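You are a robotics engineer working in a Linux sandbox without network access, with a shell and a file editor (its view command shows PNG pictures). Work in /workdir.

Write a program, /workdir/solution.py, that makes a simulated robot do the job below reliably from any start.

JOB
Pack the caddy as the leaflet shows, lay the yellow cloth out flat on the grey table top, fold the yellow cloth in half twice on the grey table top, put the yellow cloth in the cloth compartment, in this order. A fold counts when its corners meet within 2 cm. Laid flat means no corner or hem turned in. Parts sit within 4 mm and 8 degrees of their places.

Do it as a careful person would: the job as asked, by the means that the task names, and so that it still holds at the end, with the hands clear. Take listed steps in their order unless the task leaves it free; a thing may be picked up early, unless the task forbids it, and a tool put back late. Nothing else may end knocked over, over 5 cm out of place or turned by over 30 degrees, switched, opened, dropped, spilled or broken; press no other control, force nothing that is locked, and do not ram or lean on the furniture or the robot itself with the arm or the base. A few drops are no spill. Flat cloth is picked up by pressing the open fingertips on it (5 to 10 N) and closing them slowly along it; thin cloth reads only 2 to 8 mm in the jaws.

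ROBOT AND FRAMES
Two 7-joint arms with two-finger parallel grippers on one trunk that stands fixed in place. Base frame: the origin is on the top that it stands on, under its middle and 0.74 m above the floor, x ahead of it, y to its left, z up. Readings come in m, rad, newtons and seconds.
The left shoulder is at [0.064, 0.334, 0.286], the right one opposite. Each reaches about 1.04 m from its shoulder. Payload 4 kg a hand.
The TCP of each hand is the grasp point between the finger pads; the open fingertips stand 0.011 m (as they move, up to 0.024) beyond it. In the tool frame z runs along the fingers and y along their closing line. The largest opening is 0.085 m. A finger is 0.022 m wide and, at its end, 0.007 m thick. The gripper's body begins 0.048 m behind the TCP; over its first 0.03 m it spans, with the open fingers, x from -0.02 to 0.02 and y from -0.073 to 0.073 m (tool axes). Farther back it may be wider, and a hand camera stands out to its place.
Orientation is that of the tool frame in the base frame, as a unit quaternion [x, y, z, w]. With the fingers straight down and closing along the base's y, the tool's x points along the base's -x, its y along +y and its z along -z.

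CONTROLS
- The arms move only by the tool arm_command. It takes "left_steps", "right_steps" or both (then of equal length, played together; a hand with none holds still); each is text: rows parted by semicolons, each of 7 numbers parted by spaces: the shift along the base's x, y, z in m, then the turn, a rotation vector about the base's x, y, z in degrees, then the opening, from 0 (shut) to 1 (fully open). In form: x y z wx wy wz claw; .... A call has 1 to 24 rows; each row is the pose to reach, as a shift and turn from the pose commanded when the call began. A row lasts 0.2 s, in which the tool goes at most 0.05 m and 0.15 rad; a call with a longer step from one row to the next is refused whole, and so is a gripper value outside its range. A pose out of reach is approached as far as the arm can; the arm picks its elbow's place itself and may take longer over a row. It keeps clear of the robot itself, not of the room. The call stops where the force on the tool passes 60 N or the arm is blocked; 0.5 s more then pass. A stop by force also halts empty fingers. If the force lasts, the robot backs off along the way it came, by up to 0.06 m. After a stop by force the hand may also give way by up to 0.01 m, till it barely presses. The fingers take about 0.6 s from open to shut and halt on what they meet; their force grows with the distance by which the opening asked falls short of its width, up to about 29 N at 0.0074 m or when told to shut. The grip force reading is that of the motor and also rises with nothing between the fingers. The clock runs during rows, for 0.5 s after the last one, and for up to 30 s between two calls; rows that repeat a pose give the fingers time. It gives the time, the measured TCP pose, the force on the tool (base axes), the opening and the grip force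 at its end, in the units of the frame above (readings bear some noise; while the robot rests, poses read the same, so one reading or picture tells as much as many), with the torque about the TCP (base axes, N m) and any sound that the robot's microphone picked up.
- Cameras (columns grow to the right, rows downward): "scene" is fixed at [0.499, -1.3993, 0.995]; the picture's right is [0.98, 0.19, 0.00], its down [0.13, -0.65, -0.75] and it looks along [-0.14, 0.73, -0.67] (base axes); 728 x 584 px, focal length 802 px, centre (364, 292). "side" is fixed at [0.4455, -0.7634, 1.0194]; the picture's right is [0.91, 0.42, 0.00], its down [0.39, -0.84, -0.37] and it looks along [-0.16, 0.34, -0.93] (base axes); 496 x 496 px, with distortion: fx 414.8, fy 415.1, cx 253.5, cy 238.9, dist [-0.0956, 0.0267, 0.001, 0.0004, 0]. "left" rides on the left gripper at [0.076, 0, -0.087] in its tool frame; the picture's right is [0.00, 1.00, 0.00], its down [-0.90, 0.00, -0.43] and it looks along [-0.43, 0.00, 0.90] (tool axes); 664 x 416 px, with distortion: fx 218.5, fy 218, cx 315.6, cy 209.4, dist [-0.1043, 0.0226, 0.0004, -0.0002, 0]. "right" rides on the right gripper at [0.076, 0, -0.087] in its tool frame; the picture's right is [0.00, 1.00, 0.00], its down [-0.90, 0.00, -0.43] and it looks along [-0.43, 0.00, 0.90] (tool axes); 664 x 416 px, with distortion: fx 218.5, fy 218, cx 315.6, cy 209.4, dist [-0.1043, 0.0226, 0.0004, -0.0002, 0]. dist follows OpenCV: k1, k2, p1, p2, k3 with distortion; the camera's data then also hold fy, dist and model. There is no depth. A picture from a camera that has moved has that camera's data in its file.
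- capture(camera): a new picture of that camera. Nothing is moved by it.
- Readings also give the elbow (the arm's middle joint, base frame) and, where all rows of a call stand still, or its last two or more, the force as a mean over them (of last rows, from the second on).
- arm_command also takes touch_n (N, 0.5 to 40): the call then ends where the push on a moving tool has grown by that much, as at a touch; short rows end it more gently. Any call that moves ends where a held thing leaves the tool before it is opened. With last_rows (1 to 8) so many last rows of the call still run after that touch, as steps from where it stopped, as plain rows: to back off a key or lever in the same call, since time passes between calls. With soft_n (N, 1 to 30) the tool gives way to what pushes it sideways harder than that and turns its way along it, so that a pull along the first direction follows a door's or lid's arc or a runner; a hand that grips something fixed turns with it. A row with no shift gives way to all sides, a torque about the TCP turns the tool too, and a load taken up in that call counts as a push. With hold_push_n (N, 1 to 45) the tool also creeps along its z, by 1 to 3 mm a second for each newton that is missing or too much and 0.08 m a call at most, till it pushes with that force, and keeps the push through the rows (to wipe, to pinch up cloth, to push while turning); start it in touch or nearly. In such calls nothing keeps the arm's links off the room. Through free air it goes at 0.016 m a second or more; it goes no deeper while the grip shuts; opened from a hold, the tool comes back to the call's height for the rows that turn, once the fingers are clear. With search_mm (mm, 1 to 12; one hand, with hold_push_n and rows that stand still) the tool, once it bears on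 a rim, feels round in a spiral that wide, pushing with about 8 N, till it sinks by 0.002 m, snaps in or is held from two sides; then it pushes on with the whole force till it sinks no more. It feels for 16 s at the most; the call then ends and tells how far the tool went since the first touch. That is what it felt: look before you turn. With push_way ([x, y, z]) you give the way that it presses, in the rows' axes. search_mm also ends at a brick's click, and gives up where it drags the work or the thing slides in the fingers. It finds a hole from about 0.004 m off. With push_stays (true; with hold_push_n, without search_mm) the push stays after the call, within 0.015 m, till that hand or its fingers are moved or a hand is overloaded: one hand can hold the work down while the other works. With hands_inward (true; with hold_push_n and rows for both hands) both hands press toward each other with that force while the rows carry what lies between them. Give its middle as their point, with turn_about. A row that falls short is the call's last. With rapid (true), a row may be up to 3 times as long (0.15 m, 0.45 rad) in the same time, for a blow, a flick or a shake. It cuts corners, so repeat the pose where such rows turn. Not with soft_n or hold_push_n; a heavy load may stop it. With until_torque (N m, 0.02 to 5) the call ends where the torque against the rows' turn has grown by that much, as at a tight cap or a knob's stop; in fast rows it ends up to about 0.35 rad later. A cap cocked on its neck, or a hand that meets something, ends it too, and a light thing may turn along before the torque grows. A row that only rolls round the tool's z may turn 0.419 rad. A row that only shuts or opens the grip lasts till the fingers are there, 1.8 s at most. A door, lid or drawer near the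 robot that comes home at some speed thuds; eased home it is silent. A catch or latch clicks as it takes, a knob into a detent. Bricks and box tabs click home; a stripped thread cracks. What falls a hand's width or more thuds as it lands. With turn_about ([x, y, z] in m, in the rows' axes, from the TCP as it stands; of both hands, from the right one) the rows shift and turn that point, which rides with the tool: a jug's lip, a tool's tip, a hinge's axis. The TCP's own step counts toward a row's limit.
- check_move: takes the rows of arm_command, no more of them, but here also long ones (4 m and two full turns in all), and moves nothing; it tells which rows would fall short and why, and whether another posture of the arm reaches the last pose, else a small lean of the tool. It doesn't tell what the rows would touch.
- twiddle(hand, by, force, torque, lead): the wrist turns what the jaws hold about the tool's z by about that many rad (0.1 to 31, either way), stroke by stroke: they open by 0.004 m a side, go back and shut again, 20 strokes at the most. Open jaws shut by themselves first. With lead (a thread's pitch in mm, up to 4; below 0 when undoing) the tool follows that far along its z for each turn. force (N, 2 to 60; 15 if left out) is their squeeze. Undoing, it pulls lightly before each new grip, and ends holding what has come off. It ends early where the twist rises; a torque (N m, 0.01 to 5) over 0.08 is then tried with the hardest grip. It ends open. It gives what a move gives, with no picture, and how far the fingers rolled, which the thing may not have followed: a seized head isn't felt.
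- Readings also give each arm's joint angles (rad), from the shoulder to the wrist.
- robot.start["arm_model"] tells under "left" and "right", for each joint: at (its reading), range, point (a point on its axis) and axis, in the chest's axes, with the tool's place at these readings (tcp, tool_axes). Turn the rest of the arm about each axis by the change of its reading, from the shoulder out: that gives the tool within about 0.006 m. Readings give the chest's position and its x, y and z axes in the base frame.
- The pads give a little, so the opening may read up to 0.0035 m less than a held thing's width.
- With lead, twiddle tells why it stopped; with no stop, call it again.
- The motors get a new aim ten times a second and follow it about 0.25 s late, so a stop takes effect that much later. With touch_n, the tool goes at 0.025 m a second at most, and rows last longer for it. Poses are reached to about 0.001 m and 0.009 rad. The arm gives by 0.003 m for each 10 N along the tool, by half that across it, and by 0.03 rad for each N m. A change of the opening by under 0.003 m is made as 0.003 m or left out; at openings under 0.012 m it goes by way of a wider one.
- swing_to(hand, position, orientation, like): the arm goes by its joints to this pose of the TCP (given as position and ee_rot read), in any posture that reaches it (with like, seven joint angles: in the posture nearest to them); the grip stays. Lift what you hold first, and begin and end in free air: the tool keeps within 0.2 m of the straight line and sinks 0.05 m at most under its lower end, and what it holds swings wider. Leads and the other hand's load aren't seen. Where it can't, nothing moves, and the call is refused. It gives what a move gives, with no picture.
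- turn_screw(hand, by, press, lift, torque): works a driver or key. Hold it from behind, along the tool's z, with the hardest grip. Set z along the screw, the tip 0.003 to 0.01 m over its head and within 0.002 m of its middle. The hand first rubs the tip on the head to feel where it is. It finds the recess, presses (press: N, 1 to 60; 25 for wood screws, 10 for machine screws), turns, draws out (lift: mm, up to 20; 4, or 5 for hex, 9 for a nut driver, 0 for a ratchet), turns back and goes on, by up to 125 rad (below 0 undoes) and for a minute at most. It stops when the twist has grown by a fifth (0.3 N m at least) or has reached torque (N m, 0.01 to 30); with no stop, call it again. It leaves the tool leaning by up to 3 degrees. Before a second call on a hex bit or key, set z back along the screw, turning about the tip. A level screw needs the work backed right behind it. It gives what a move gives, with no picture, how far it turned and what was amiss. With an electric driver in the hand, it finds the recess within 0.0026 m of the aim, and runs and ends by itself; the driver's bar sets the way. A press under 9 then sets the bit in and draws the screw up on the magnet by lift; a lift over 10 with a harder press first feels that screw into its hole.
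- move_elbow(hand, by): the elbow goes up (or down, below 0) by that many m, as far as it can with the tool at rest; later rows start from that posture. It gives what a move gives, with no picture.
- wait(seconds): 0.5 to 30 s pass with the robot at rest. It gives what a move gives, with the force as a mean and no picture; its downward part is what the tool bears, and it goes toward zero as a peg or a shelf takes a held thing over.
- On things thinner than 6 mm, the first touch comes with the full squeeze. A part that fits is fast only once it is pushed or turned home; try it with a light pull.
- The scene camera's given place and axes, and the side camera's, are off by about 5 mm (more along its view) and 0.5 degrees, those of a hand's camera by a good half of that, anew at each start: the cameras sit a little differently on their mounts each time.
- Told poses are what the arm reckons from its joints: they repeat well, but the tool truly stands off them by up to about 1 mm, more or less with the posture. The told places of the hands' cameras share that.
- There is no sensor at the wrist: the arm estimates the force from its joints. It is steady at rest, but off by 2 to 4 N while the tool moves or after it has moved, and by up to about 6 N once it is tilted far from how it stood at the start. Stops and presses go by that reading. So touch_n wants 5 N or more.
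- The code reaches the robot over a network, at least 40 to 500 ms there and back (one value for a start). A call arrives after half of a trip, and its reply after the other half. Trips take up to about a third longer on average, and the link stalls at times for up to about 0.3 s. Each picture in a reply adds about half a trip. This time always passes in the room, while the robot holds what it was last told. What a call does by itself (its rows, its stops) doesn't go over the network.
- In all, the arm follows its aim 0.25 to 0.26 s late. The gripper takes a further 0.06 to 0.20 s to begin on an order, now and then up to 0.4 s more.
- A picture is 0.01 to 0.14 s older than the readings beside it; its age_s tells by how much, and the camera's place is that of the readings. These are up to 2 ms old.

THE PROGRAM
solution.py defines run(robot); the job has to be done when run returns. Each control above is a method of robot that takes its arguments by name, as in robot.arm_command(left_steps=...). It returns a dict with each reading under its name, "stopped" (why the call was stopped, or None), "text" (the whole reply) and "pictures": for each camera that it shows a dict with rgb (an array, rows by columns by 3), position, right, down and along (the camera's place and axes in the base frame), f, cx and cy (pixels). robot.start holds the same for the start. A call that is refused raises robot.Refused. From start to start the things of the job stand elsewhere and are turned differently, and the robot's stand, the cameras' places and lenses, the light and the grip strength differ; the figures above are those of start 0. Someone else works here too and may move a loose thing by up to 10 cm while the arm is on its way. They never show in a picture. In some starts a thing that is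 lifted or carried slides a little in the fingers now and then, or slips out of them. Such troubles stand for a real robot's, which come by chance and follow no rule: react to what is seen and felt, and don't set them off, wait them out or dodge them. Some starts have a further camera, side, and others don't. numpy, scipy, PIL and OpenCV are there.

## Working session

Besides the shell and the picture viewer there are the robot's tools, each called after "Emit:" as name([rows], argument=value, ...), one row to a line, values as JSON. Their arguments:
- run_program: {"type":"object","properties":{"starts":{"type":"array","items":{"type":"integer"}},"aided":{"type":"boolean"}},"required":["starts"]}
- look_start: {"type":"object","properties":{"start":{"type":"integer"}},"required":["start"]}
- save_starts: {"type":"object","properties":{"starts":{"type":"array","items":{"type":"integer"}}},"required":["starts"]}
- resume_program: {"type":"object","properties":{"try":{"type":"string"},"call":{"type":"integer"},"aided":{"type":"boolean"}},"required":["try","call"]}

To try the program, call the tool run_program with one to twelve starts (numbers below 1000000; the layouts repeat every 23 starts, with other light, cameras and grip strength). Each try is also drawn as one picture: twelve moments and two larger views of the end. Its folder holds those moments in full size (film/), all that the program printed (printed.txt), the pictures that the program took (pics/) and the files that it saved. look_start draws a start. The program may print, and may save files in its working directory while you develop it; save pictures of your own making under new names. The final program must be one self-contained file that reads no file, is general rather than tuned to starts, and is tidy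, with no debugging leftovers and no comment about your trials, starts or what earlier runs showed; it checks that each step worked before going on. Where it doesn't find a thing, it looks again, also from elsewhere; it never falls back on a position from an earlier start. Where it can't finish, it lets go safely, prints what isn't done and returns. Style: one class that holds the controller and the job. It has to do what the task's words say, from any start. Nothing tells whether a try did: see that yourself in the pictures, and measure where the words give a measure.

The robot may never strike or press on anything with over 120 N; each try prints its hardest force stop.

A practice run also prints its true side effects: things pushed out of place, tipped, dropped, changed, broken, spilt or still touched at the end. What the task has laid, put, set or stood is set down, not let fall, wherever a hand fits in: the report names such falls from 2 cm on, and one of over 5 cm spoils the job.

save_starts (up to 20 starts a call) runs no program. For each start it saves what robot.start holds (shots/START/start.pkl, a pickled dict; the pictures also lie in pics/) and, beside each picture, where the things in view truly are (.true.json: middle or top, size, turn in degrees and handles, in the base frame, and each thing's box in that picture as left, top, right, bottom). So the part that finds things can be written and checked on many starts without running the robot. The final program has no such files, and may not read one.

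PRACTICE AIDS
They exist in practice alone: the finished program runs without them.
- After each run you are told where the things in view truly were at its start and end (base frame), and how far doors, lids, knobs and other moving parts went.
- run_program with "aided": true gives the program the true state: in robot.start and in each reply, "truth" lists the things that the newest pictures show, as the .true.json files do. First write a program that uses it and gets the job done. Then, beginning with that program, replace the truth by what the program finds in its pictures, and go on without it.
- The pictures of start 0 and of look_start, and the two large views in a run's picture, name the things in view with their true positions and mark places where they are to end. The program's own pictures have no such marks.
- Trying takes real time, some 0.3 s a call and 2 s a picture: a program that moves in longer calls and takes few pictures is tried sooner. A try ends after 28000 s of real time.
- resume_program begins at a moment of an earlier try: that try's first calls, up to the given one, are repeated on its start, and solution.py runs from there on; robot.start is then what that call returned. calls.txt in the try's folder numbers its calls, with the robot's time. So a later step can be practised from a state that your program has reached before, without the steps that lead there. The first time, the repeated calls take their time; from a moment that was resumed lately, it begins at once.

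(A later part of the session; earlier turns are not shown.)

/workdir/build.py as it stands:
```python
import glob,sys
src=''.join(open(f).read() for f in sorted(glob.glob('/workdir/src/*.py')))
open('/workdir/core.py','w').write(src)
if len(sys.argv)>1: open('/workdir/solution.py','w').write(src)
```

```bash
cd /workdir && wc -l src/*.py lab.py dryrun.py build.py && cat src/a_head.py src/b_geom.py src/c_control.py
```

```text
   100 src/a_head.py
   158 src/b_geom.py
   303 src/c_control.py
   106 src/d_sight.py
   154 src/e_room.py
   319 src/f_pack.py
   188 src/f_parts.py
   246 src/g_cloth.py
   189 src/h_flat.py
   103 src/i_fold.py
     4 src/z_tail.py
   147 lab.py
    33 dryrun.py
     4 build.py
  2054 total
"""Pack the optics caddy, lay the cloth out flat, fold it twice and stow it.

A pose is the array [x, y, z, yaw, lean_x, lean_y, opening] of a hand's TCP. At yaw 0 the fingers
point down and close along y, and the hand's camera looks ahead along x. The lean is the angle by
which the wrist is tipped away from the vertical, as a vector on the table.
"""
import collections
import itertools

import cv2
import numpy as np
from scipy import ndimage, optimize
from scipy.spatial.transform import Rotation

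HANDS = ("left", "right")
OPEN = 0.085
UPPER_ARM, FOREARM, HAND_LENGTH = 0.42, 0.314, 0.31
TIP = 0.024                     # shut fingertips stand this far beyond the TCP
FINGER_WIDTH = 0.022
ROW_SHIFT, ROW_TURN, ROWS_A_CALL = 0.047, 0.14, 24

# The hand as balls in the tool frame: x, y, z, radius, growth of y with the opening.
HAND_BALLS = np.array(
    [(0, s * y, z, r, s * k) for s in (1, -1) for y, z, r, k in (
        (0.003, 0.008, 0.011, 0.5), (0.008, -0.015, 0.014, 0.5),
        (0.022, -0.04, 0.019, 0.33), (0.043, -0.068, 0.021, 0.1))]
    + [(0, 0, -0.09, 0.04, 0), (0, 0, -0.135, 0.046, 0), (0, 0, -0.19, 0.046, 0),
       (0, 0, -0.25, 0.048, 0), (0, 0, -0.31, 0.062, 0), (-0.035, 0, -0.1, 0.028, 0),
       (0.075, 0, -0.1, 0.028, 0), (0.055, 0.02, -0.16, 0.032, 0),
       (0.055, -0.02, -0.16, 0.032, 0)])

# Colours, once the table is made neutral: hue and its tolerance in degrees, usual saturation.
COLOURS = {"red": (6, 10, 0.7), "orange": (23, 7, 0.66), "tan": (31, 7, 0.48),
           "yellow": (46, 10, 0.66), "green": (124, 25, 0.42), "teal": (177, 20, 0.36),
           "glass": (211, 10, 0.4), "blue": (223, 14, 0.52), "paper": (35, 25, 0.1)}

# A part has a hole in the caddy (x, y, radius), is held with the fingertips at a height where it
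# has a width, and is made of turned pieces (from height, to height, their radii, colour).
Part = collections.namedtuple("Part", "hole tips width pieces radius height")
# A corner of the cloth's outline: its two edges' directions and straight lengths, and the angle between.
Corner = collections.namedtuple("Corner", "point edges lengths angle")
# A grip on cloth: the fingers' middle, their closing direction, their opening, the hand's slide as they shut.
Grip = collections.namedtuple("Grip", "point closing opening slide")
# Where an outline falls short of a square: by how much, of which spot, and the direction outward.
Flaw = collections.namedtuple("Flaw", "depth spot way")
Sighting = collections.namedtuple("Sighting", "foot axis total share")


def turned(hole, tips, width, *pieces):
    return Part(np.array(hole), tips, width, pieces,
                max(piece[3] for piece in pieces), pieces[-1][1])


# The leaflet's steps in their order.
PARTS = {
    "orange cover glass pot": turned(
        (0.1197, -0.0634, 0.0205), 0.0235, 0.041,
        (0, 0.0245, 0.02, 0.02, "white"), (0.0245, 0.036, 0.0205, 0.0205, "orange")),
    "blue cover glass pot": turned(
        (0.1197, -0.002, 0.0205), 0.0235, 0.041,
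        (0, 0.025, 0.02, 0.02, "white"), (0.025, 0.036, 0.0205, 0.0205, "blue")),
    "magnifying loupe": turned(
        (0.0622, -0.0714, 0.019), 0.0305, 0.028,
        (0, 0.022, 0.0185, 0.0185, None), (0.022, 0.0285, 0.0185, 0.0185, "dark"),
        (0.0285, 0.044, 0.0132, 0.0132, "dark"), (0.044, 0.044, 0.011, 0.011, "glass")),
    "lens brush": turned(
        (0.0602, -0.0298, 0.0115), 0.025, 0.022,
        (0, 0.0405, 0.0104, 0.0104, "tan"), (0.0405, 0.048, 0.0065, 0.0065, "white"),
        (0.048, 0.0685, 0.0065, 0.0085, "dark"), (0.0685, 0.074, 0.0085, 0.0075, "dark")),
    "swab tube": turned(
        (0.0602, 0.0168, 0.0145), 0.048, 0.0285,
        (0, 0.028, 0.014, 0.014, "white"), (0.028, 0.066, 0.013, 0.013, "green"),
        (0.066, 0.08, 0.014, 0.014, "green")),
    "lens cleaner bottle": turned(
        (0.0602, 0.0673, 0.0175), 0.036, 0.034,
        (0, 0.0223, 0.017, 0.017, "white"), (0.0223, 0.0528, 0.016, 0.016, "teal"),
        (0.0528, 0.062, 0.016, 0.016, "white"), (0.062, 0.088, 0.0095, 0.0095, "white")),
    "air blower": turned(
        (0.1177, 0.0614, 0.0225), 0.024, 0.048,
        (0, 0.015, 0.0208, 0.0228, "red"), (0.015, 0.033, 0.0228, 0.024, "red"),
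        (0.033, 0.05, 0.024, 0.0215, "red"), (0.05, 0.0705, 0.0215, 0.008, "red"),
        (0.0705, 0.098, 0.0045, 0.0018, "dark")),
}
CLOTH_SIDE, SEEN_SIDE = 0.285, 0.281    # its rim blurs into the table in a picture
FLAT_WITHIN = 0.0095                    # a corner that is turned in falls shorter than this
FLAP, PINCH = 0.025, 0.034              # how much of a hem the fingers take, and their opening for it
CADDY_SIZE = np.array([0.316, 0.204, 0.028])
CADDY_FLOOR, FOAM_TOP, FOAM_FROM = 0.006, 0.0255, 0.034
BAY_MIDDLE, BAY_SIZE = np.array([-0.0615, 0]), np.array([0.184, 0.196])     # the cloth compartment
LEAFLET_SIZE, LEAFLET_LEAN = np.array([0.42, 0.193, 0.265]), np.radians(26)
WALL = (np.pi / 4, 0.44)         # the direction of the wall behind the table, and its distance
TABLE_FRONT = -0.24             # where the table's front edge is, in that direction
BENCH = np.array([0.22, 0.0])   # where both hands reach best
FOLD_SPOT = np.array([0.21, -0.06])     # where both hands can work side by side
UP, LEVEL_WAYS = np.eye(3)[2], np.eye(3)[:2]
HOVER = 0.11                    # the hands' height over cloth before they come down and after they let go
DRAGS = (0.02, 0.05, 0.08, 0.11)    # how far hanging cloth may be swept along the table as it is laid
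LOOK_HEIGHT = 0.36              # clear of everything on the table
# Spots to look at, along the wall and toward it, and the way to face, which together cover the table.
LOOKOUTS = ((0.62, -0.03, 90), (0.3, 0.12, 180), (0.8, -0.08, 120), (0.45, -0.12, 40), (0.7, 0.1, 330))


def unit(vector):
    return np.asarray(vector, float) / max(np.linalg.norm(vector), 1e-9)


def heading(angle):
    return np.array([np.cos(angle), np.sin(angle)])


def angle_of(vector):
    return np.arctan2(vector[1], vector[0])


def across(vector):
    return np.array([-vector[1], vector[0]])


def raised(pose, height):
    return pose + np.array([0, 0, height, 0, 0, 0, 0])


def attitude(poses):
    """The tool's rotation at one pose or many."""
    yaw, lean_x, lean_y = np.moveaxis(np.asarray(poses)[..., 3:6], -1, 0)
    zero = np.zeros_like(yaw)
    lean = Rotation.from_rotvec(np.stack([-lean_y, lean_x, zero], -1))
    return lean * Rotation.from_quat(np.stack([-np.sin(yaw / 2), np.cos(yaw / 2), zero, zero], -1))


def tip_reach(opening):
    """How far the fingertips stand beyond the TCP; they swing on links as they open."""
    link = 0.0571
    return TIP - link * (1 - np.sqrt(1 - (opening / 2 / link - 0.094) ** 2))


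def tip_pose(point, yaw, lean=(0, 0), opening=0.0):
    """The pose that puts the lowest edge of the fingertips at a point's height, over it."""
    pose = np.array([*point, yaw, *lean, opening], float)
    turn = attitude(pose).as_matrix()
    pose[:3] -= turn[:, 2] * tip_reach(opening)
    pose[2] += abs(turn[2, 0]) * FINGER_WIDTH / 2 + abs(turn[2, 1]) * opening / 2
    return pose


def tip_of(pose):
    return pose[:3] + attitude(pose).apply([0, 0, tip_reach(pose[6])])


def wrist_of(poses):
    return poses[..., :3] - attitude(poses).apply([0, 0, HAND_LENGTH])


def level(points, height):
    """Points on the table, set at a height."""
    points = np.asarray(points, float)
    return np.concatenate([points, np.full((*points.shape[:-1], 1), height)], -1)


def circle(count):
    return heading(np.linspace(0, 2 * np.pi, count, endpoint=False)).T


def placed(frame, points):
    """Points given in a frame (x, y, yaw), on the table."""
    axis = heading(frame[2])
    return frame[:2] + np.asarray(points) @ np.array([axis, across(axis)])


def from_box(beyond):
    """The signed distance from a box, given how far a point is beyond each pair of its sides."""
    return np.linalg.norm(np.maximum(beyond, 0), axis=-1) + np.minimum(beyond.max(-1), 0)


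def evenly(loop, spacing):
    """Evenly spaced points round a closed line, anticlockwise."""
    loop = np.r_[loop, loop[:1]][::1 if cv2.contourArea(loop.astype(np.float32), True) > 0 else -1]
    way = np.r_[0, np.cumsum(np.linalg.norm(np.diff(loop, axis=0), axis=1))]
    return np.stack([np.interp(np.arange(0, way[-1], spacing), way, values) for values in loop.T], 1)


def area_of(outline):
    return cv2.contourArea(outline.astype(np.float32))


def middle_of(outline):
    moments = cv2.moments(1000 * outline.astype(np.float32))
    return np.array([moments["m10"], moments["m01"]]) / moments["m00"] / 1000


def corners_of(outline):
    """The corners that point out of an outline with points 2 mm apart."""
    def angle(ahead, behind):
        return (angle_of(behind) - angle_of(ahead)) % (2 * np.pi)

    angles = angle((np.roll(outline, -12, 0) - outline).T, (np.roll(outline, 12, 0) - outline).T)
    corners = []
    for index in np.flatnonzero((angles == ndimage.minimum_filter1d(angles, 21, mode="wrap")) & (angles < 2.4)):
        edges, lengths = [], []
        for way in (1, -1):
            leg = outline[(index + way * np.arange(3, 220)) % len(outline)]
            edges.append(unit(leg[22] - leg[0]))
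            count = 5
            while count < len(leg) and np.abs(
                    (leg[:count] - leg[0]) @ across(unit(leg[count] - leg[0]))).max() < 0.008:
                count += 2
            lengths.append(np.linalg.norm(leg[count - 2] - outline[index]))
        corners.append(Corner(outline[index], np.array(edges), np.array(lengths), angle(*edges)))
    return corners


def frame_of(outline):
    """The four points, anticlockwise, in which the straight parts of a nearly rectangular outline's sides meet."""
    frame = cv2.boxPoints(cv2.minAreaRect(1000 * outline.astype(np.float32))) / 1000.0
    frame = frame[::1 if cv2.contourArea(frame, True) > 0 else -1].astype(float)
    for band in (0.02, 0.008, 0.005):
        normals, offsets = [], []
        for start, end in zip(frame, np.roll(frame, -1, 0)):
            way = unit(end - start)
            along, aside = (outline - start) @ way, (outline - start) @ across(way)
            near = (np.abs(aside) < band) & (along > 0.015) & ((end - outline) @ way > 0.015)
            slope, shift = np.polyfit(along[near], aside[near], 1) if near.sum() > 20 else (0, 0)
            normals.append(across(way) - slope * way)
            offsets.append(shift + start @ normals[-1])
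        frame = np.array([np.linalg.solve([normals[k - 1], normals[k]], [offsets[k - 1], offsets[k]]) for k in range(4)])
    return frame


def square_near(frame):
    """The corners of a square of the cloth's size that lie nearest to a frame's."""
    middle, quarters = frame.mean(0), np.arange(4) * np.pi / 2
    yaw = angle_of(heading(angle_of((frame - middle).T) - quarters).sum(1))
    return middle + heading(yaw + quarters).T * SEEN_SIDE / np.sqrt(2)


def sides_of(frame):
    return np.linalg.norm(np.roll(frame, -1, 0) - frame, axis=1)


def nearest(outline, point):
    return outline[np.linalg.norm(outline - point, axis=1).argmin()]


def climb(score, start, steps, halvings):
    """Pattern search for the parameters with the highest score, and that score."""
    best, value = np.array(start, float), score(np.array(start, float))
    moves = np.concatenate([np.diag(steps), -np.diag(steps)])
    for _ in range(halvings):
        for _ in range(12):
            before = value
            for move in moves:
                trial = score(best + move)
                if trial > value:
                    best, value = best + move, trial
            if value == before:
                break
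        moves /= 2
    return best, value


class Unfinished(Exception):
    """A step of the job could not be done."""


class Job:
    """The robot's controller, its sight, and the steps of the job."""

    def __init__(self, robot):
        self.robot = robot
        self.state = robot.start
        chest = np.array(robot.start["chest position"])
        self.shoulder = {}
        for hand in HANDS:
            points = robot.start["arm_model"][hand]["point"]
            self.shoulder[hand] = chest + [points[0][0], points[0][1], points[1][2]]
        self.opening = {hand: min(robot.start[hand + "_width"], OPEN) for hand in HANDS}
        self.mount = {hand: np.zeros(6) for hand in HANDS}
        self.leaflet = None
        self.caddy = None
        self.parts = {}
        self.packed = []
        self.fallen = {}
        self.held = None
        self.cloth = None
        self.released = np.zeros((0, 2))
        self.dice = np.random.default_rng(0)
        self.grey = {}

    # ---- Poses and clearance ----

    def bearing(self, hand, poses):
        """The direction from the shoulder to the wrist."""
        poses = np.asarray(poses)
        wrist = poses[..., :2] + HAND_LENGTH * poses[..., 4:6] - self.shoulder[hand][:2]
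        return np.arctan2(wrist[..., 1], wrist[..., 0])

    def unwound(self, hand, poses):
        """The same poses with whole turns added, so that the first lies in the wrist's range."""
        poses = np.array(poses, float)
        first = poses.reshape(-1, 7)[0]
        poses[..., 3] -= 2 * np.pi * np.floor((first[3] - self.bearing(hand, first)) / (2 * np.pi))
        return poses

    def pose(self, hand):
        turn = Rotation.from_quat(self.state[hand + "_ee_rot"])
        back = -turn.apply([0, 0, 1])
        lean = unit(back[:2]) * np.arctan2(np.hypot(back[0], back[1]), back[2])
        ahead = (Rotation.from_rotvec([lean[1], -lean[0], 0]) * turn).apply([-1, 0, 0])
        return self.unwound(
            hand, [*self.state[hand + "_position"], angle_of(ahead), *lean, self.opening[hand]])

    def elbows(self, hand, wrists):
        """Where the elbow is at its highest for each place of the wrist."""
        shoulder = self.shoulder[hand]
        span = np.linalg.norm(wrists - shoulder, axis=-1, keepdims=True)
        along = (wrists - shoulder) / span
        outward = UP - along * along[..., 2:]
        outward /= np.linalg.norm(outward, axis=-1, keepdims=True)
        foot = np.minimum((span ** 2 + UPPER_ARM ** 2 - FOREARM ** 2) / (2 * span), UPPER_ARM)
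        return shoulder + along * foot + outward * np.sqrt(UPPER_ARM ** 2 - foot ** 2)

    def links(self, hand, angles):
        """Points on the joints' axes and the TCP, and the axes, at joint angles."""
        model = self.robot.start["arm_model"][hand]
        points, axes = np.array([*model["point"], model["tcp"]]), np.array(model["axis"])
        for joint, angle in enumerate(angles - model["at"]):
            turn = Rotation.from_rotvec(axes[joint] * angle).as_matrix().T
            points[joint:] = points[joint] + (points[joint:] - points[joint]) @ turn
            axes[joint:] = axes[joint:] @ turn
        return points, axes

    def elbow_track(self, hand, poses):
        """Where the elbow will be along poses, as the arm follows them with the least motion of its joints."""
        angles, poses = np.array(self.state[hand + "_joint angles"]), np.r_[[self.pose(hand)], poses]
        turns = attitude(poses[1:]) * attitude(poses[:-1]).inv()
        track = []
        for step in np.c_[np.diff(poses[:, :3], axis=0), turns.as_rotvec()].tolist() + [np.zeros(6)]:
            points, axes = self.links(hand, angles)
            track.append(points[3])
            angles += np.linalg.pinv(np.c_[np.cross(axes, points[7] - points[:7]), axes].T, 0.01) @ step
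        return self.state[hand + "_elbow"] + np.array(track[1:]) - track[0]

    def body(self, hand, poses):
        """Balls that cover the hand and the arm, elbow up: centres for each pose, radii, and the arm's span."""
        local = np.repeat(HAND_BALLS[None, :, :3], len(poses), 0)
        local[..., 1] += poses[:, 6:7] * HAND_BALLS[:, 4]
        centres = poses[:, None, :3] + local @ attitude(poses).as_matrix().transpose(0, 2, 1)
        wrist = wrist_of(poses)
        elbow = self.elbows(hand, wrist)
        forearm = [wrist + (elbow - wrist) * share for share in (0.25, 0.5, 0.75, 1)]
        return (np.concatenate([centres, np.stack(forearm, 1)], 1), np.r_[HAND_BALLS[:, 3], 0.05, 0.05, 0.06, 0.08],
                np.linalg.norm(wrist - self.shoulder[hand], axis=1))

    def distance(self, points, skip=()):
        """How far points are from the robot's columns and from what stands on the table."""
        flat, height = points[..., :2], points[..., 2]

        def upright(gap, top):
            return np.where((gap > 0) & (height > top), np.hypot(gap, height - top),
                            np.maximum(gap, height - top))

        columns = [((0, 0), 0.052, 0.11), ((-0.03, 0), 0.04, 0.6)]
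        columns += [(shoulder[:2], 0.05, 0.34) for shoulder in self.shoulder.values()]
        for name, foot, axis in self.parts_over_caddy((name, *stance) for name, stance in self.parts.items()):
            if name not in skip:
                part = PARTS[name]
                ends = foot + np.outer((0, 0.5, 1), axis) * part.height
                top = ends[:, 2].max() + part.radius * np.hypot(*axis[:2])
                columns += [(end[:2], part.radius, top) for end in ends[:1 if abs(axis[2]) > 0.99 else 3]]
        gaps = [upright(np.linalg.norm(flat - middle, axis=-1) - radius, top)
                for middle, radius, top in columns]
        if self.caddy is not None and "caddy" not in skip:
            local = self.in_caddy(flat)
            gap = np.maximum(from_box(np.abs(local) - CADDY_SIZE[:2] / 2),
                             -from_box(np.abs(local - BAY_MIDDLE) - BAY_SIZE / 2))
            gaps.append(upright(gap, CADDY_SIZE[2]))
        if self.leaflet is not None:
            gaps.append(self.room_distance(points))
        return np.min(gaps, 0)

    def slack(self, hand, poses, skip=()):
        """For each pose the least margin, in m, to obstacles, to the reach and to the wrist's stop."""
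        poses = np.atleast_2d(poses)
        centres, radii, span = self.body(hand, poses)
        clear = (self.distance(centres, skip) - radii).min(1)
        floor = (centres[:, 8:, 2] - radii[8:]).min(1)
        twist = np.pi - np.abs(poses[:, 3] - self.bearing(hand, poses) - np.pi)
        return np.min([clear, floor, span - 0.25, 0.73 - span, (twist - 0.3) * 0.15], 0)

    def apart(self, left, right):
        """The gap between the two arms, pose by pose."""
        a, a_radii, _ = self.body("left", np.atleast_2d(left))
        b, b_radii, _ = self.body("right", np.atleast_2d(right))
        gaps = np.linalg.norm(a[:, :, None] - b[:, None], axis=-1) - a_radii[:, None] - b_radii
        return gaps.min((1, 2))

    def margin(self, paths, skip=(), standing=None):
        """The least margin along the paths of one hand or both; a hand with none stands still."""
        both = {**(standing or {hand: self.pose(hand) for hand in HANDS}), **paths}
        return min(self.apart(both["left"], both["right"]).min(),
                   *(self.slack(hand, path, skip).min() for hand, path in paths.items()))

    # ---- Motion ----

    def between(self, hand, start, goal, shares, swing):
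        """Poses on the way to a goal: straight, or swinging round the shoulder."""
        poses = start + np.outer(shares, goal - start)
        if swing:
            a, b = start[:2] - self.shoulder[hand][:2], goal[:2] - self.shoulder[hand][:2]
            radius = np.interp(shares, (0, 1), (np.linalg.norm(a), np.linalg.norm(b)))
            angle = np.interp(shares, (0, 1), (angle_of(a), angle_of(b)))
            poses[:, :2] = self.shoulder[hand][:2] + (radius * heading(angle)).T
        return poses

    def rows(self, waypoints, step=ROW_SHIFT, swing=False, starts=None):
        """Cut the waypoints of one hand or both into rows that begin at the starts, or at the present poses."""
        at = starts or {hand: self.pose(hand) for hand in waypoints}
        paths = {hand: [] for hand in waypoints}
        for goals in zip(*(np.atleast_2d(points) for points in waypoints.values())):
            goals = dict(zip(waypoints, goals))
            count = 1
            for hand, goal in goals.items():
                poses = self.between(hand, at[hand], goal, np.linspace(0, 1, 9), swing)
                turns = attitude(poses[1:]) * attitude(poses[:-1]).inv()
                count = max(count, 8 * np.linalg.norm(np.diff(poses[:, :3], axis=0), axis=1).max() / step,
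                            8 * turns.magnitude().max() / ROW_TURN)
            shares = np.linspace(0, 1, int(np.ceil(count)) + 1)[1:]
            for hand, goal in goals.items():
                paths[hand].append(self.between(hand, at[hand], goal, shares, swing))
            at = goals
        return {hand: np.concatenate(legs) for hand, legs in paths.items()}

    def play(self, paths, **options):
        """Send rows to the arms. Tells whether they ran to their end."""
        done, count = 0, max(len(path) for path in paths.values())
        while done < count:
            chunk = np.array_split(np.arange(done, count), -((done - count) // ROWS_A_CALL))[0]
            if "left" in paths and "hold_push_n" not in options:
                chunk = chunk[:self.keep_elbow_off_wall(np.asarray(paths["left"])[chunk])]
                if not len(chunk):
                    return False
            done += len(chunk)
            steps = {}
            for hand, path in paths.items():
                poses = np.asarray(path)[chunk]
                turns = attitude(poses) * Rotation.from_quat(self.state[hand + "_ee_rot"]).inv()
                table = np.c_[poses[:, :3] - self.state[hand + "_position"],
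                              turns.as_rotvec(degrees=True), np.clip(poses[:, 6] / OPEN, 0, 1)]
                steps[hand + "_steps"] = "; ".join(
                    " ".join(f"{value:.5f}" for value in row) for row in table)
            try:
                self.state = self.robot.arm_command(**steps, **options)
            except self.robot.Refused:
                return False
            self.opening.update({hand: path[chunk[-1]][6] for hand, path in paths.items()})
            if self.state["stopped"]:
                return False
        return True

    def keep_elbow_off_wall(self, poses):
        """Raise the left elbow if it is about to swing near the wall. Tells how many poses it may follow."""
        def clear(gap):
            nearness = np.r_[[self.state["left_elbow"]], self.elbow_track("left", poses)][:, :2] @ heading(WALL[0])
            return np.r_[nearness[1:] < max(WALL[1] - gap, nearness[0] + 0.002), False].argmin()

        if clear(0.09) < min(len(poses), 4):
            self.raise_elbow("left")
        return max(clear(0.09), min(clear(0.062), 2))

    def raise_elbow(self, hand):
        try:
            self.state = self.robot.move_elbow(hand=hand, by=0.2)
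        except self.robot.Refused:
            pass

    def untwist(self, hand):
        """Bring an arm that has wound itself up back to its plain posture. The hand must be high and empty."""
        angles, pose = self.state[hand + "_joint angles"], self.pose(hand)
        if abs(angles[2]) < 0.5 or pose[2] < 0.33:
            return
        sense, bearing = (-1 if hand == "left" else 1), self.bearing(hand, pose)
        like = [sense * bearing, 0.1, 0, angles[3], 0, np.pi - 0.1 - angles[3], sense * (pose[3] - bearing - np.pi)]
        try:
            self.state = self.robot.swing_to(hand=hand, position=list(self.state[hand + "_position"]),
                                             orientation=list(self.state[hand + "_ee_rot"]),
                                             like=[float(angle) for angle in like])
        except self.robot.Refused:
            self.raise_elbow(hand)

    def move(self, waypoints, step=ROW_SHIFT, **options):
        return self.play(self.rows(waypoints, step), **options)

    def rise(self, hands, height):
        """Go straight up till the TCP is at least this high."""
        poses = {hand: self.pose(hand) for hand in hands}
        low = {hand: raised(pose, height - pose[2]) for hand, pose in poses.items()
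               if pose[2] < height - 0.003}
        return not low or self.move(low)

    def home(self, hand):
        """A pose beside the robot that leaves the cloth and the other arm free."""
        away = -0.6 if hand == "left" else -0.15
        place = self.shoulder[hand][:2] + 0.29 * heading(away)
        return self.unwound(hand, [*place, 0.36, away + 2.3, 0, 0, self.opening[hand]])

    def ways(self, starts, goals):
        """Waypoints that may take hands from their starts to their goals: plain ones, then ones drawn by lot."""
        def over(height, middle):
            ends = {hand: [raised(pose, max(height - pose[2], 0)) for pose in (starts[hand], goal)]
                    for hand, goal in goals.items()}
            return {hand: [start, *middle(hand, start, end), end, goals[hand]] for hand, (start, end) in ends.items()}

        def by_lot(hand, start, end):
            shares = np.sort(np.clip(self.dice.uniform(-0.5, 1.5, 2), 0, 1))
            spread = self.dice.random() * np.array([0.15, 0.15, 0, 0, 0.15, 0.15, 0])
            return start + np.outer(shares, end - start) + self.dice.normal(0, spread, (2, 7))

        for height, first in itertools.product((0, 0.2, 0.28, 0.36), (None, *goals) if len(goals) == 2 else [None]):
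            yield over(height, lambda hand, start, end: [end if hand == first else start] if first else []), True
        for count in range(300):
            yield over(self.dice.uniform(0.1, 0.4), by_lot), count % 3 == 0

    def route(self, starts, goals):
        """Rows through free air that take hands from their starts to their goals; None if no way is clear."""
        def margin(poses):
            return self.margin({hand: poses[hand] for hand in goals}, standing=starts)

        if margin(goals) < -0.003:
            return None
        needed = min(0.02, margin(starts), margin(goals)) - 0.003
        best = -np.inf, None
        for count, (waypoints, swing) in enumerate(self.ways(starts, goals)):
            paths = self.rows(waypoints, swing=swing, starts=starts)
            best = max(best, (margin(paths), paths), key=lambda way: way[0])
            if best[0] >= (needed if count < 60 else min(needed, 0.003)):
                break
        return best[1] if best[0] >= min(needed, 0) - 0.003 else None

    def travel(self, goals, detour=True):
        """Take hands through free air to their goals, by way of their homes if need be."""
        goals = {hand: self.unwound(hand, goal) for hand, goal in goals.items()}
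        for _ in range(2):
            paths = self.route({hand: self.pose(hand) for hand in HANDS}, goals)
            if paths is None:
                break
            played = self.play(paths)
            for hand in goals:
                if hand == "left" or self.held is None:
                    self.untwist(hand)
            if played and all(np.linalg.norm(self.pose(hand)[:3] - goal[:3]) < 0.01 for hand, goal in goals.items()):
                return True
            if self.held is not None and not self.holds():
                return False
        return detour and self.go_home() and self.travel(goals, False)

    def go_home(self):
        return any(all(self.travel({hand: self.home(hand) for hand in hands}, False) for hands in order)
                   for order in ([HANDS], [["right"], ["left"]], [["left"], ["right"]]))

    def width(self, hand):
        return self.state[hand + "_width"]
```

```bash
cd /workdir && cat src/g_cloth.py src/i_fold.py src/z_tail.py
```

```text
    # ---- Seeing the cloth ----

    def see_cloth(self, height=0.34):
        """The cloth's outline on the table, anticlockwise, as points 2 mm apart, and a view of it."""
        self.rise(HANDS, HOVER)
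        self.travel({"left": self.home("left")})
        spots = [np.median(self.cloth, 0), BENCH, *(BENCH + 0.25 * circle(5))]
        for _ in range(8):
            spot = spots.pop(0)
            span = np.arange(-0.4, 0.4, 0.001)
            grid = level(np.dstack(np.meshgrid(span, span)) + spot, 0.002)
            yellow = seen = 0
            for view in self.views_round(spot, height):
                yellow = yellow + self.sample(view, self.evidence(view, "yellow"), grid)
                seen = seen + self.sample(view, view["free"], grid)
                mask = cv2.morphologyEx((yellow > 0).astype(np.uint8), cv2.MORPH_OPEN, np.ones((3, 3), np.uint8))
                contour = max(cv2.findContours(mask, cv2.RETR_EXTERNAL, cv2.CHAIN_APPROX_NONE)[0],
                              key=len, default=np.zeros((1, 1, 2), int))[:, 0]
                if len(contour) < 250:
                    break
                outline = grid[contour[:, 1], contour[:, 0], :2]
                if ndimage.minimum_filter(seen, 13)[contour[:, 1], contour[:, 0]].min() > 0.9:
                    self.cloth = evenly(ndimage.gaussian_filter1d(outline, 1.5, axis=0, mode="wrap"), 0.002)
                    return self.cloth, view
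                if np.linalg.norm(outline.mean(0) - spot) > 0.1:
                    spots.insert(0, outline.mean(0))
                    break
            if not spots:
                break
        raise Unfinished("the cloth was not found")

    # ---- Handling cloth ----
    LEVEL = 0

    def come_down(self, poses, force):
        """Take one hand or both to poses on the cloth and press the fingertips on it."""
        self.rise(HANDS, HOVER)
        idle = {hand: self.home(hand) for hand in HANDS if hand not in poses}
        if not ((not idle or self.travel(idle))
                and self.travel({hand: raised(pose, HOVER - pose[2]) for hand, pose in poses.items()})):
            return False
        self.move({hand: [raised(pose, 0.015), raised(pose, 0.004)] for hand, pose in poses.items()}, 0.03)
        return self.play({hand: [self.pose(hand)] * 2 for hand in poses}, hold_push_n=force)

    def pinch(self, poses, slides, force=8):
        """Press open fingertips on the cloth and shut them slowly while the hands slide as given."""
        if not self.come_down(poses, force):
            return False
        count = int((min(pose[6] for pose in poses.values()) - 0.008) / 0.0036)
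        paths = {}
        for hand, pose in poses.items():
            openings = np.r_[np.linspace(pose[6], 0.008, count + 1)[1:], 0, 0]
            paths[hand] = np.tile(self.pose(hand), (len(openings), 1))
            paths[hand][:, :2] += np.outer(1 - openings / pose[6], slides[hand])
            paths[hand][:, 2] += tip_reach(openings) - tip_reach(pose[6])
            paths[hand][:, 6] = openings
        self.play(paths, hold_push_n=force)
        self.play({hand: [raised(self.pose(hand), 0.004)] * 2 for hand in poses})
        return self.grips_hold(poses)

    def let_go(self, hands, opening=0.03, slides=None):
        """Open and rise. With slides the fingertips press as they open, which smooths the pleats out."""
        shares = np.r_[0, 0, np.linspace(0, 1, 7)[1:]] if slides else np.array([0.5, 1, 1])
        paths = {}
        for hand in hands:
            paths[hand] = np.tile(self.pose(hand), (len(shares), 1))
            paths[hand][:, 6] = shares * opening
            if slides:
                paths[hand][:, :2] += np.outer(shares, slides[hand])
        self.play(paths, **({"hold_push_n": 5} if slides else {}))
        self.rise(hands, HOVER)

    def tracks(self, hand, tips, yaws, opening, steady):
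        """Ways to take the fingertips along a line, pitched about the closing axis: poses, margin and cost.

        A steady hand keeps one pitch all the way; any other changes it as little as it can.
        """
        pitches = np.linspace(-0.6, 0.6, 13 if steady else 9)
        poses = np.zeros((len(tips), len(pitches), 7))
        poses[..., 3] = yaws[:, None]
        poses[..., 4:6] = heading(yaws).T[:, None] * pitches[:, None]
        poses[:np.size(opening), :, 6] = np.reshape(opening, (-1, 1))
        turn = attitude(poses.reshape(-1, 7)).as_matrix().reshape(*poses.shape[:2], 3, 3)
        poses[..., :3] = tips[:, None] - turn[..., 2] * tip_reach(poses[..., 6:])
        poses[..., 2] += np.abs(np.sin(pitches)) * FINGER_WIDTH / 2
        if steady:      # it is the fingertips' lowest corner that is to follow the line
            poses[..., :2] -= heading(yaws).T[:, None] * np.clip(0.04 * pitches, -0.008, 0.008)[:, None]
        poses = self.unwound(hand, poses)
        slack = self.slack(hand, poses.reshape(-1, 7)).reshape(poses.shape[:2])
        if steady:
            return list(zip(poses.transpose(1, 0, 2), slack.min(0), 0.02 * np.abs(pitches) + 0.08 * pitches ** 2))
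        cost = 20 * np.maximum(0.02 - slack, 0) + 0.05 * np.abs(pitches)
        change = 0.15 * np.abs(pitches[:, None] - pitches) + np.maximum(
            np.abs(pitches[:, None] - pitches) - 0.2, 0)
        total, came_from = cost[0] + self.LEVEL * np.abs(pitches), []
        for row in cost[1:]:
            came_from.append((total + change).argmin(1))
            total = (total + change).min(1) + row
        chosen = [total.argmin()]
        for links in came_from[::-1]:
            chosen.insert(0, links[chosen[0]])
        picked = np.arange(len(tips)), chosen
        return [(poses[picked], slack[picked].min(), 0.02 * total.min() / len(tips))]

    def plan_hands(self, tips, yaws, openings, flips=(0, np.pi), steady=False):
        """The best poses for hands whose fingertips are to follow lines, with their worth and their margin.

        Each hand may be turned by one of the flips.
        """
        def worth(choice, margin):
            return min(margin, 0.02, 0.004 + margin / 3 if steady else 1) + 2 * min(margin, 0) - sum(option[2] for option in choice)

        options = [[option for flip in flips for option in self.tracks(hand, tips[hand], yaws[hand] + flip, openings[hand], steady)]
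                   for hand in tips]
        choices = [(choice, min(option[1] for option in choice)) for choice in itertools.product(*options)]
        best = -np.inf, -np.inf, None
        for choice, margin in sorted(choices, key=lambda item: -worth(*item)):
            if worth(choice, margin) <= best[0] or best[2] and margin < -0.003:
                break
            paths = {hand: option[0] for hand, option in zip(tips, choice)}
            if len(paths) == 2:
                margin = min(margin, self.apart(paths["left"], paths["right"]).min())
            best = max(best, (worth(choice, margin), margin, paths), key=lambda plan: plan[0])
        return best

    def lay_lines(self, grips, centre, hang, place, turned, forward, drag, lifted):
        """Fingertip lines and yaws that lift cloth by grips and draw it down on the table.

        The grips' middle ends at the place, moving in the direction forward, after they have been
        turned about it. The cloth hangs that far below them, and its hem is swept along the table by the drag.
        """
        held = {hand: grip.point + grip.slide for hand, grip in grips.items()}
        middle = np.mean(list(held.values()), 0)
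        top, run_up = max(hang + 0.09, lifted), hang + 0.035 + drag
        halfway = place - forward * run_up / 2
        keys = [] if lifted else [(middle, 0, 0.05), ((middle + centre) / 2, 0, top * 0.55), (centre, 0, top)]
        keys += [(centre + (halfway - centre) * share, turned * share, top)
                 for share in np.linspace(0, 1, 2 + int(abs(turned) / 0.2))[1:]]
        keys += [(place - forward * back, turned, height) for back, height in (
            (run_up, top), (run_up, hang + 0.03), (hang + 0.015, hang - 0.035), (0.055, 0.03), (0.02, 0.008), (0, 0.003))]
        tips, yaws = {}, {}
        for hand, point in held.items():
            tips[hand] = np.array([[*grips[hand].point, lifted]] + [
                [*placed(np.r_[spot, turn], 0.99 * (point - middle)), height] for spot, turn, height in keys])
            yaws[hand] = angle_of(across(grips[hand].closing)) + np.array([0] + [key[1] for key in keys])
        return tips, yaws

    def plan_lay(self, grips, centre, forward, shape, hang, drags, lifted=0.0):
        """Choose hands and a free place on the table for lifting the cloth by grips and laying it down.

        The cloth is lifted over its centre and comes to lie behind the grips; forward is their way
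        before they are turned. The shape lists points of the laid cloth, sideways and back from the grips,
        with the room each needs. If the cloth is lifted already, the grips are the left and the right hand's.
        """
        depth = shape[:, 1].max()
        shifts = np.array(list(itertools.product(np.arange(-0.06, 0.08, 0.01), np.arange(-0.1, 0.09, 0.02))))
        candidates = []
        for angle, drag in itertools.product(np.radians(np.arange(0, 360, 15)), drags):
            ahead = heading(angle)
            turned = (angle - angle_of(forward) + np.pi) % (2 * np.pi) - np.pi
            if lifted and abs(turned) > 0.8:
                continue
            places = BENCH + shifts + ahead * depth / 2
            swept = np.r_[shape, shape[shape[:, 1] == depth] * (1, 1, 0) + (0, drag, 0)]
            outline = places[:, None] + swept[:, :1] * across(ahead) - swept[:, 1:2] * ahead
            room = np.min([self.distance(level(outline, height)) - need
                           for height, need in ((0.0, 0.005), (0.09, swept[:, 2]))], (0, 2))
            worth = (np.minimum(room, 0) + 0.3 * np.clip(room, 0, 0.02) - 0.06 * np.linalg.norm(shifts, axis=1)
                     - 0.002 * abs(turned) - 0.015 * ahead[len(grips) - 1] ** 2 + 0.25 * drag)
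            candidates += [(worth[k], places[k], ahead, turned, drag) for k in np.argsort(-worth)[:9:4]]
        best = {"worth": -np.inf, "margin": -np.inf}
        for worth, place, ahead, turned, drag in sorted(candidates, key=lambda item: -item[0])[:60]:
            if worth + 0.017 < best["worth"]:
                break
            for hands in [HANDS] if lifted else itertools.permutations(HANDS, len(grips)):
                shared = dict(zip(hands, grips))
                tips, yaws = self.lay_lines(shared, centre, hang, place, turned, ahead, drag, lifted)
                if len(hands) == 2 and min(tips["left"][:, 1] - tips["right"][:, 1]) < -0.06:
                    continue
                score, margin, paths = self.plan_hands(
                    tips, yaws, {hand: grip.opening for hand, grip in shared.items()},
                    (0,) if lifted else (0, np.pi))
                if worth + score > best["worth"]:
                    best = {"worth": worth + score, "paths": paths, "grips": shared, "margin": margin,
                            "drag": drag, "place": place, "forward": ahead, "turned": turned}
        if best["margin"] < -0.003:
            return None
        hovering = {hand: raised(path[0], HOVER - path[0][2]) for hand, path in best["paths"].items()}
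        return best if lifted or self.route({hand: self.home(hand) for hand in HANDS}, hovering) else None

    def follow(self, plan, part, step):
        """Follow some of a plan's poses. A call ends early where the cloth leaves a hand; the rest still follows."""
        paths = {hand: path[part] for hand, path in plan["paths"].items()}
        if not self.move(paths, step):
            self.move({hand: path[-1] for hand, path in paths.items()}, step)

    def grips_hold(self, hands):
        return all(self.width(hand) > 0.0006 for hand in hands)

    def lift(self, plan):
        """Pinch the cloth as a plan has it and raise it. Tells whether the pinch took hold."""
        if not self.pinch({hand: path[0] for hand, path in plan["paths"].items()},
                          {hand: grip.slide for hand, grip in plan["grips"].items()}):
            self.let_go(list(plan["paths"]), 0.04)
            return False
        self.follow(plan, slice(1, -6), 0.03)
        return True

    def lay(self, plan, spread=False):
        """Draw lifted cloth down on a plan's place and let go. Tells whether the grips held."""
        self.follow(plan, slice(-6, -5), 0.03)
        self.follow(plan, slice(-5, None), 0.022)
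        held = self.grips_hold(plan["paths"])
        self.cloth = (plan["place"] - plan["forward"] * 0.14)[None]
        slides = {hand: -placed(np.r_[0, 0, plan["turned"]], grip.slide) for hand, grip in plan["grips"].items()}
        self.let_go(list(plan["paths"]), 0.04, slides if spread and held else None)
        return held

    def plan_spread(self, point, way):
        """A hand's pose, a way and a final opening for smoothing the cloth from a point in about a direction; or None."""
        for opening, turn in itertools.product((OPEN, 0.06), (0, 0.35, -0.35, 0.7, -0.7)):
            ahead = heading(angle_of(way) + turn)
            start = point + 0.04 * (way - ahead)
            tips = level(start + np.outer((0, opening / 2), ahead), 0)
            _, margin, paths = max((self.plan_hands(
                {hand: tips}, {hand: np.full(2, angle_of(across(ahead)))}, {hand: (0, opening)}, steady=True)
                for hand in HANDS), key=lambda plan: plan[0])
            if margin > 0.002:
                return {hand: path[0] for hand, path in paths.items()}, ahead, opening
        return None

    def spread(self, poses, way, opening):
        """Hold the cloth down with one fingertip of a hand while the other opens along it and smooths it."""
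        poses = {hand: pose - np.r_[0, 0, 0, 0, 0.02 * way, 0] for hand, pose in poses.items()}
        if not self.come_down(poses, 6):
            return
        openings = np.linspace(0, opening, 2 + int(opening / 0.008))
        paths = {}
        for hand, pose in poses.items():
            paths[hand] = np.tile(self.pose(hand), (len(openings), 1))
            paths[hand][:, :2] += np.outer(openings / 2, way)
            paths[hand][:, :3] -= np.outer(tip_reach(openings) - tip_reach(0), attitude(pose).apply(UP))
            paths[hand][:, 6] = openings
        self.play(paths, hold_push_n=6)
        self.rise(list(poses), HOVER)

    # ---- Folding and stowing ----

    def plan_fold(self, frame, layers):
        """The best plan to carry the first two corners of a frame over to the other two, with its worth and margin.

        Its poses are the pinch, the arc, and the beginning and the end of the stroke that smooths the hem.
        """
        forward, line = unit(frame[2:].sum(0) - frame[:2].sum(0)), unit(frame[1] - frame[0])
        FLAP, PINCH, inset = self.FLAP[layers - 1], self.PINCH[layers - 1], self.INSET[layers - 1]
        lines = []
        for corner, target, inward in ((frame[0], frame[3], line), (frame[1], frame[2], -line)):
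            start, end = corner + FLAP * forward + inset * inward, target - (FLAP + self.SHORT) * forward + inset * inward
            arc = [[*(start + (end - start) * share), height * (0.14 - FLAP)] for share, height in (
                (0.03, 0.22), (0.2, 0.6), (0.5, 0.85), (0.8, 0.63), (0.96, 0.3))]
            lines.append(np.array([[*(start - forward * PINCH / 2), 0], *arc, [*end, 0.004 + 0.004 * layers],
                                   [*(end - FLAP * forward), 0], [*(end + (self.WIPE / 2 - FLAP) * forward), 0]]))
        yaws = dict.fromkeys(HANDS, np.full(9, angle_of(across(forward))))
        openings = dict.fromkeys(HANDS, [PINCH, *[0] * 7, self.WIPE])
        worth, margin, paths = max((self.plan_hands(dict(zip(hands, lines)), yaws, openings, steady=True)
                                    for hands in (HANDS, HANDS[::-1])), key=lambda plan: plan[0])
        return {"worth": worth, "margin": margin, "paths": paths, "forward": forward}

    def moved(self, frame, shift):
        """A frame shifted by x and y and turned about its middle."""
        return placed(np.r_[frame.mean(0), 0] + shift, frame - frame.mean(0))

    def room_for(self, frames):
        """The least distance of the rims of frames from what stands on the table."""
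        frames = np.asarray(frames)
        return self.distance(level(np.linspace(frames, np.roll(frames, 1, -2), 9), 0.0)).min()

    def place_for_fold(self, frame, layers):
        """The shift and turn that bring a frame to where its fold is best made, and the worth of that."""
        def worth(shift):
            room = self.room_for([self.moved(frame, shift * share) for share in np.linspace(0.2, 1, 9)])
            return (self.plan_fold(self.moved(frame, shift), layers)["worth"] + min(room - 0.005, 0)
                    - 0.01 * np.linalg.norm(shift * (1, 1, 0.1)))

        turn = (np.pi - angle_of(frame[1] - frame[0])) % np.pi
        starts = [np.r_[FOLD_SPOT - frame.mean(0), angle] for angle in (turn, turn - np.pi) if abs(angle) < 2.2]
        return climb(worth, max([np.zeros(3), *starts], key=worth), (0.02, 0.02, 0.15), 2)

    def slide(self, frame, shift):
        """Press open fingers on the middle of the cloth and shift and turn it on the table."""
        count = 2 + int(np.linalg.norm(shift * (1, 1, 0.15)) / 0.012)
        track = np.r_[frame.mean(0), 0] + np.outer(np.linspace(0, 1, count), shift)
        _, margin, paths = max((self.plan_hands(
            {hand: level(track[:, :2], 0)}, {hand: track[:, 2] + angle_of(frame[1] - frame[0])}, {hand: [OPEN] * count},
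            steady=True) for hand in HANDS), key=lambda plan: plan[0])
        (hand, path), = paths.items()
        if margin > 0 and self.come_down({hand: path[0]}, 6):
            self.play({hand: path - path[0] + self.pose(hand)}, hold_push_n=6)
            self.cloth = track[-1:, :2]

    def turn_over(self, plan):
        """Pinch a hem at its two corners, carry it over to the far hem and smooth it down there."""
        forward = plan["forward"]
        held = self.pinch({hand: path[0] - np.r_[0, 0, 0, 0, self.ROLL * forward, 0] for hand, path in plan["paths"].items()},
                          dict.fromkeys(HANDS, forward * plan["paths"]["left"][0][6] / 2))
        self.trace("pinched")
        if held:
            self.follow(plan, slice(1, -2), 0.02)
            held = self.grips_hold(HANDS)
        self.trace("down")
        self.move({hand: [self.pose(hand) + np.r_[forward * gap / 2, 0, 0, 0, 0, gap] for gap in (0.012, 0.024, 0.024)]
                   for hand in HANDS})
        self.rise(HANDS, HOVER)
        self.trace("off")
        if held:
            self.spread({hand: path[-2] for hand, path in plan["paths"].items()}, forward, self.WIPE)
        return held

    def plan_stow(self, frame):
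        """A plan to lift the folded cloth by the first corner of its frame and to lay it into its compartment."""
        middle, inward = frame.mean(0), unit(frame[2] - frame[0])
        start, reach = frame[0] + self.STOW_FLAP * inward, np.linalg.norm(frame[0] - middle) - self.STOW_FLAP
        bay, plans = placed(self.caddy, BAY_MIDDLE), []
        for quarter in range(4):
            ahead = heading(self.caddy[2] + np.pi / 4 + quarter * np.pi / 2)
            turned = (angle_of(ahead) - angle_of(-inward) + np.pi) % (2 * np.pi) - np.pi
            end = bay + reach * ahead
            keys = [(start - inward * self.STOW_OPENING / 2, 0, 0), (start, 0, 0.03), (middle, 0, 0.12), (middle, 0, 0.22)]
            keys += [(middle + (end - 0.19 * ahead - middle) * share, turned * share, 0.22) for share in np.linspace(0, 1, 9)[1:]]
            keys += [(end - back * ahead, turned, height + CADDY_FLOOR) for back, height in self.STOW_KEYS]
            worth, margin, paths = self.plan_hands(
                {"right": np.array([[*spot, height] for spot, _, height in keys])},
                {"right": angle_of(across(inward)) + np.array([key[1] for key in keys])}, {"right": self.STOW_OPENING}, steady=True)
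            plans.append({"worth": worth, "margin": margin, "paths": paths, "inward": inward, "forward": ahead})
        return max(plans, key=lambda plan: plan["worth"])

    def stow(self, frame):
        plan = self.plan_stow(frame)
        print("stow margin", round(plan["margin"], 3), np.round(plan["paths"]["right"][0][3:6], 2))
        if not self.pinch({"right": plan["paths"]["right"][0]}, {"right": plan["inward"] * self.STOW_OPENING / 2}):
            return self.let_go(["right"])
        self.follow(plan, slice(1, -4), 0.025)
        self.trace("hang")
        self.follow(plan, slice(-4, None), 0.02)
        self.trace("down")
        self.cloth = placed(self.caddy, BAY_MIDDLE)[None]
        self.move({"right": [self.pose("right") + np.r_[plan["forward"] * gap / 2, 0, 0, 0, 0, gap] for gap in (0.012, 0.024, 0.024)]})
        self.rise(["right"], HOVER)


def run(robot):
    Job(robot).run()
```

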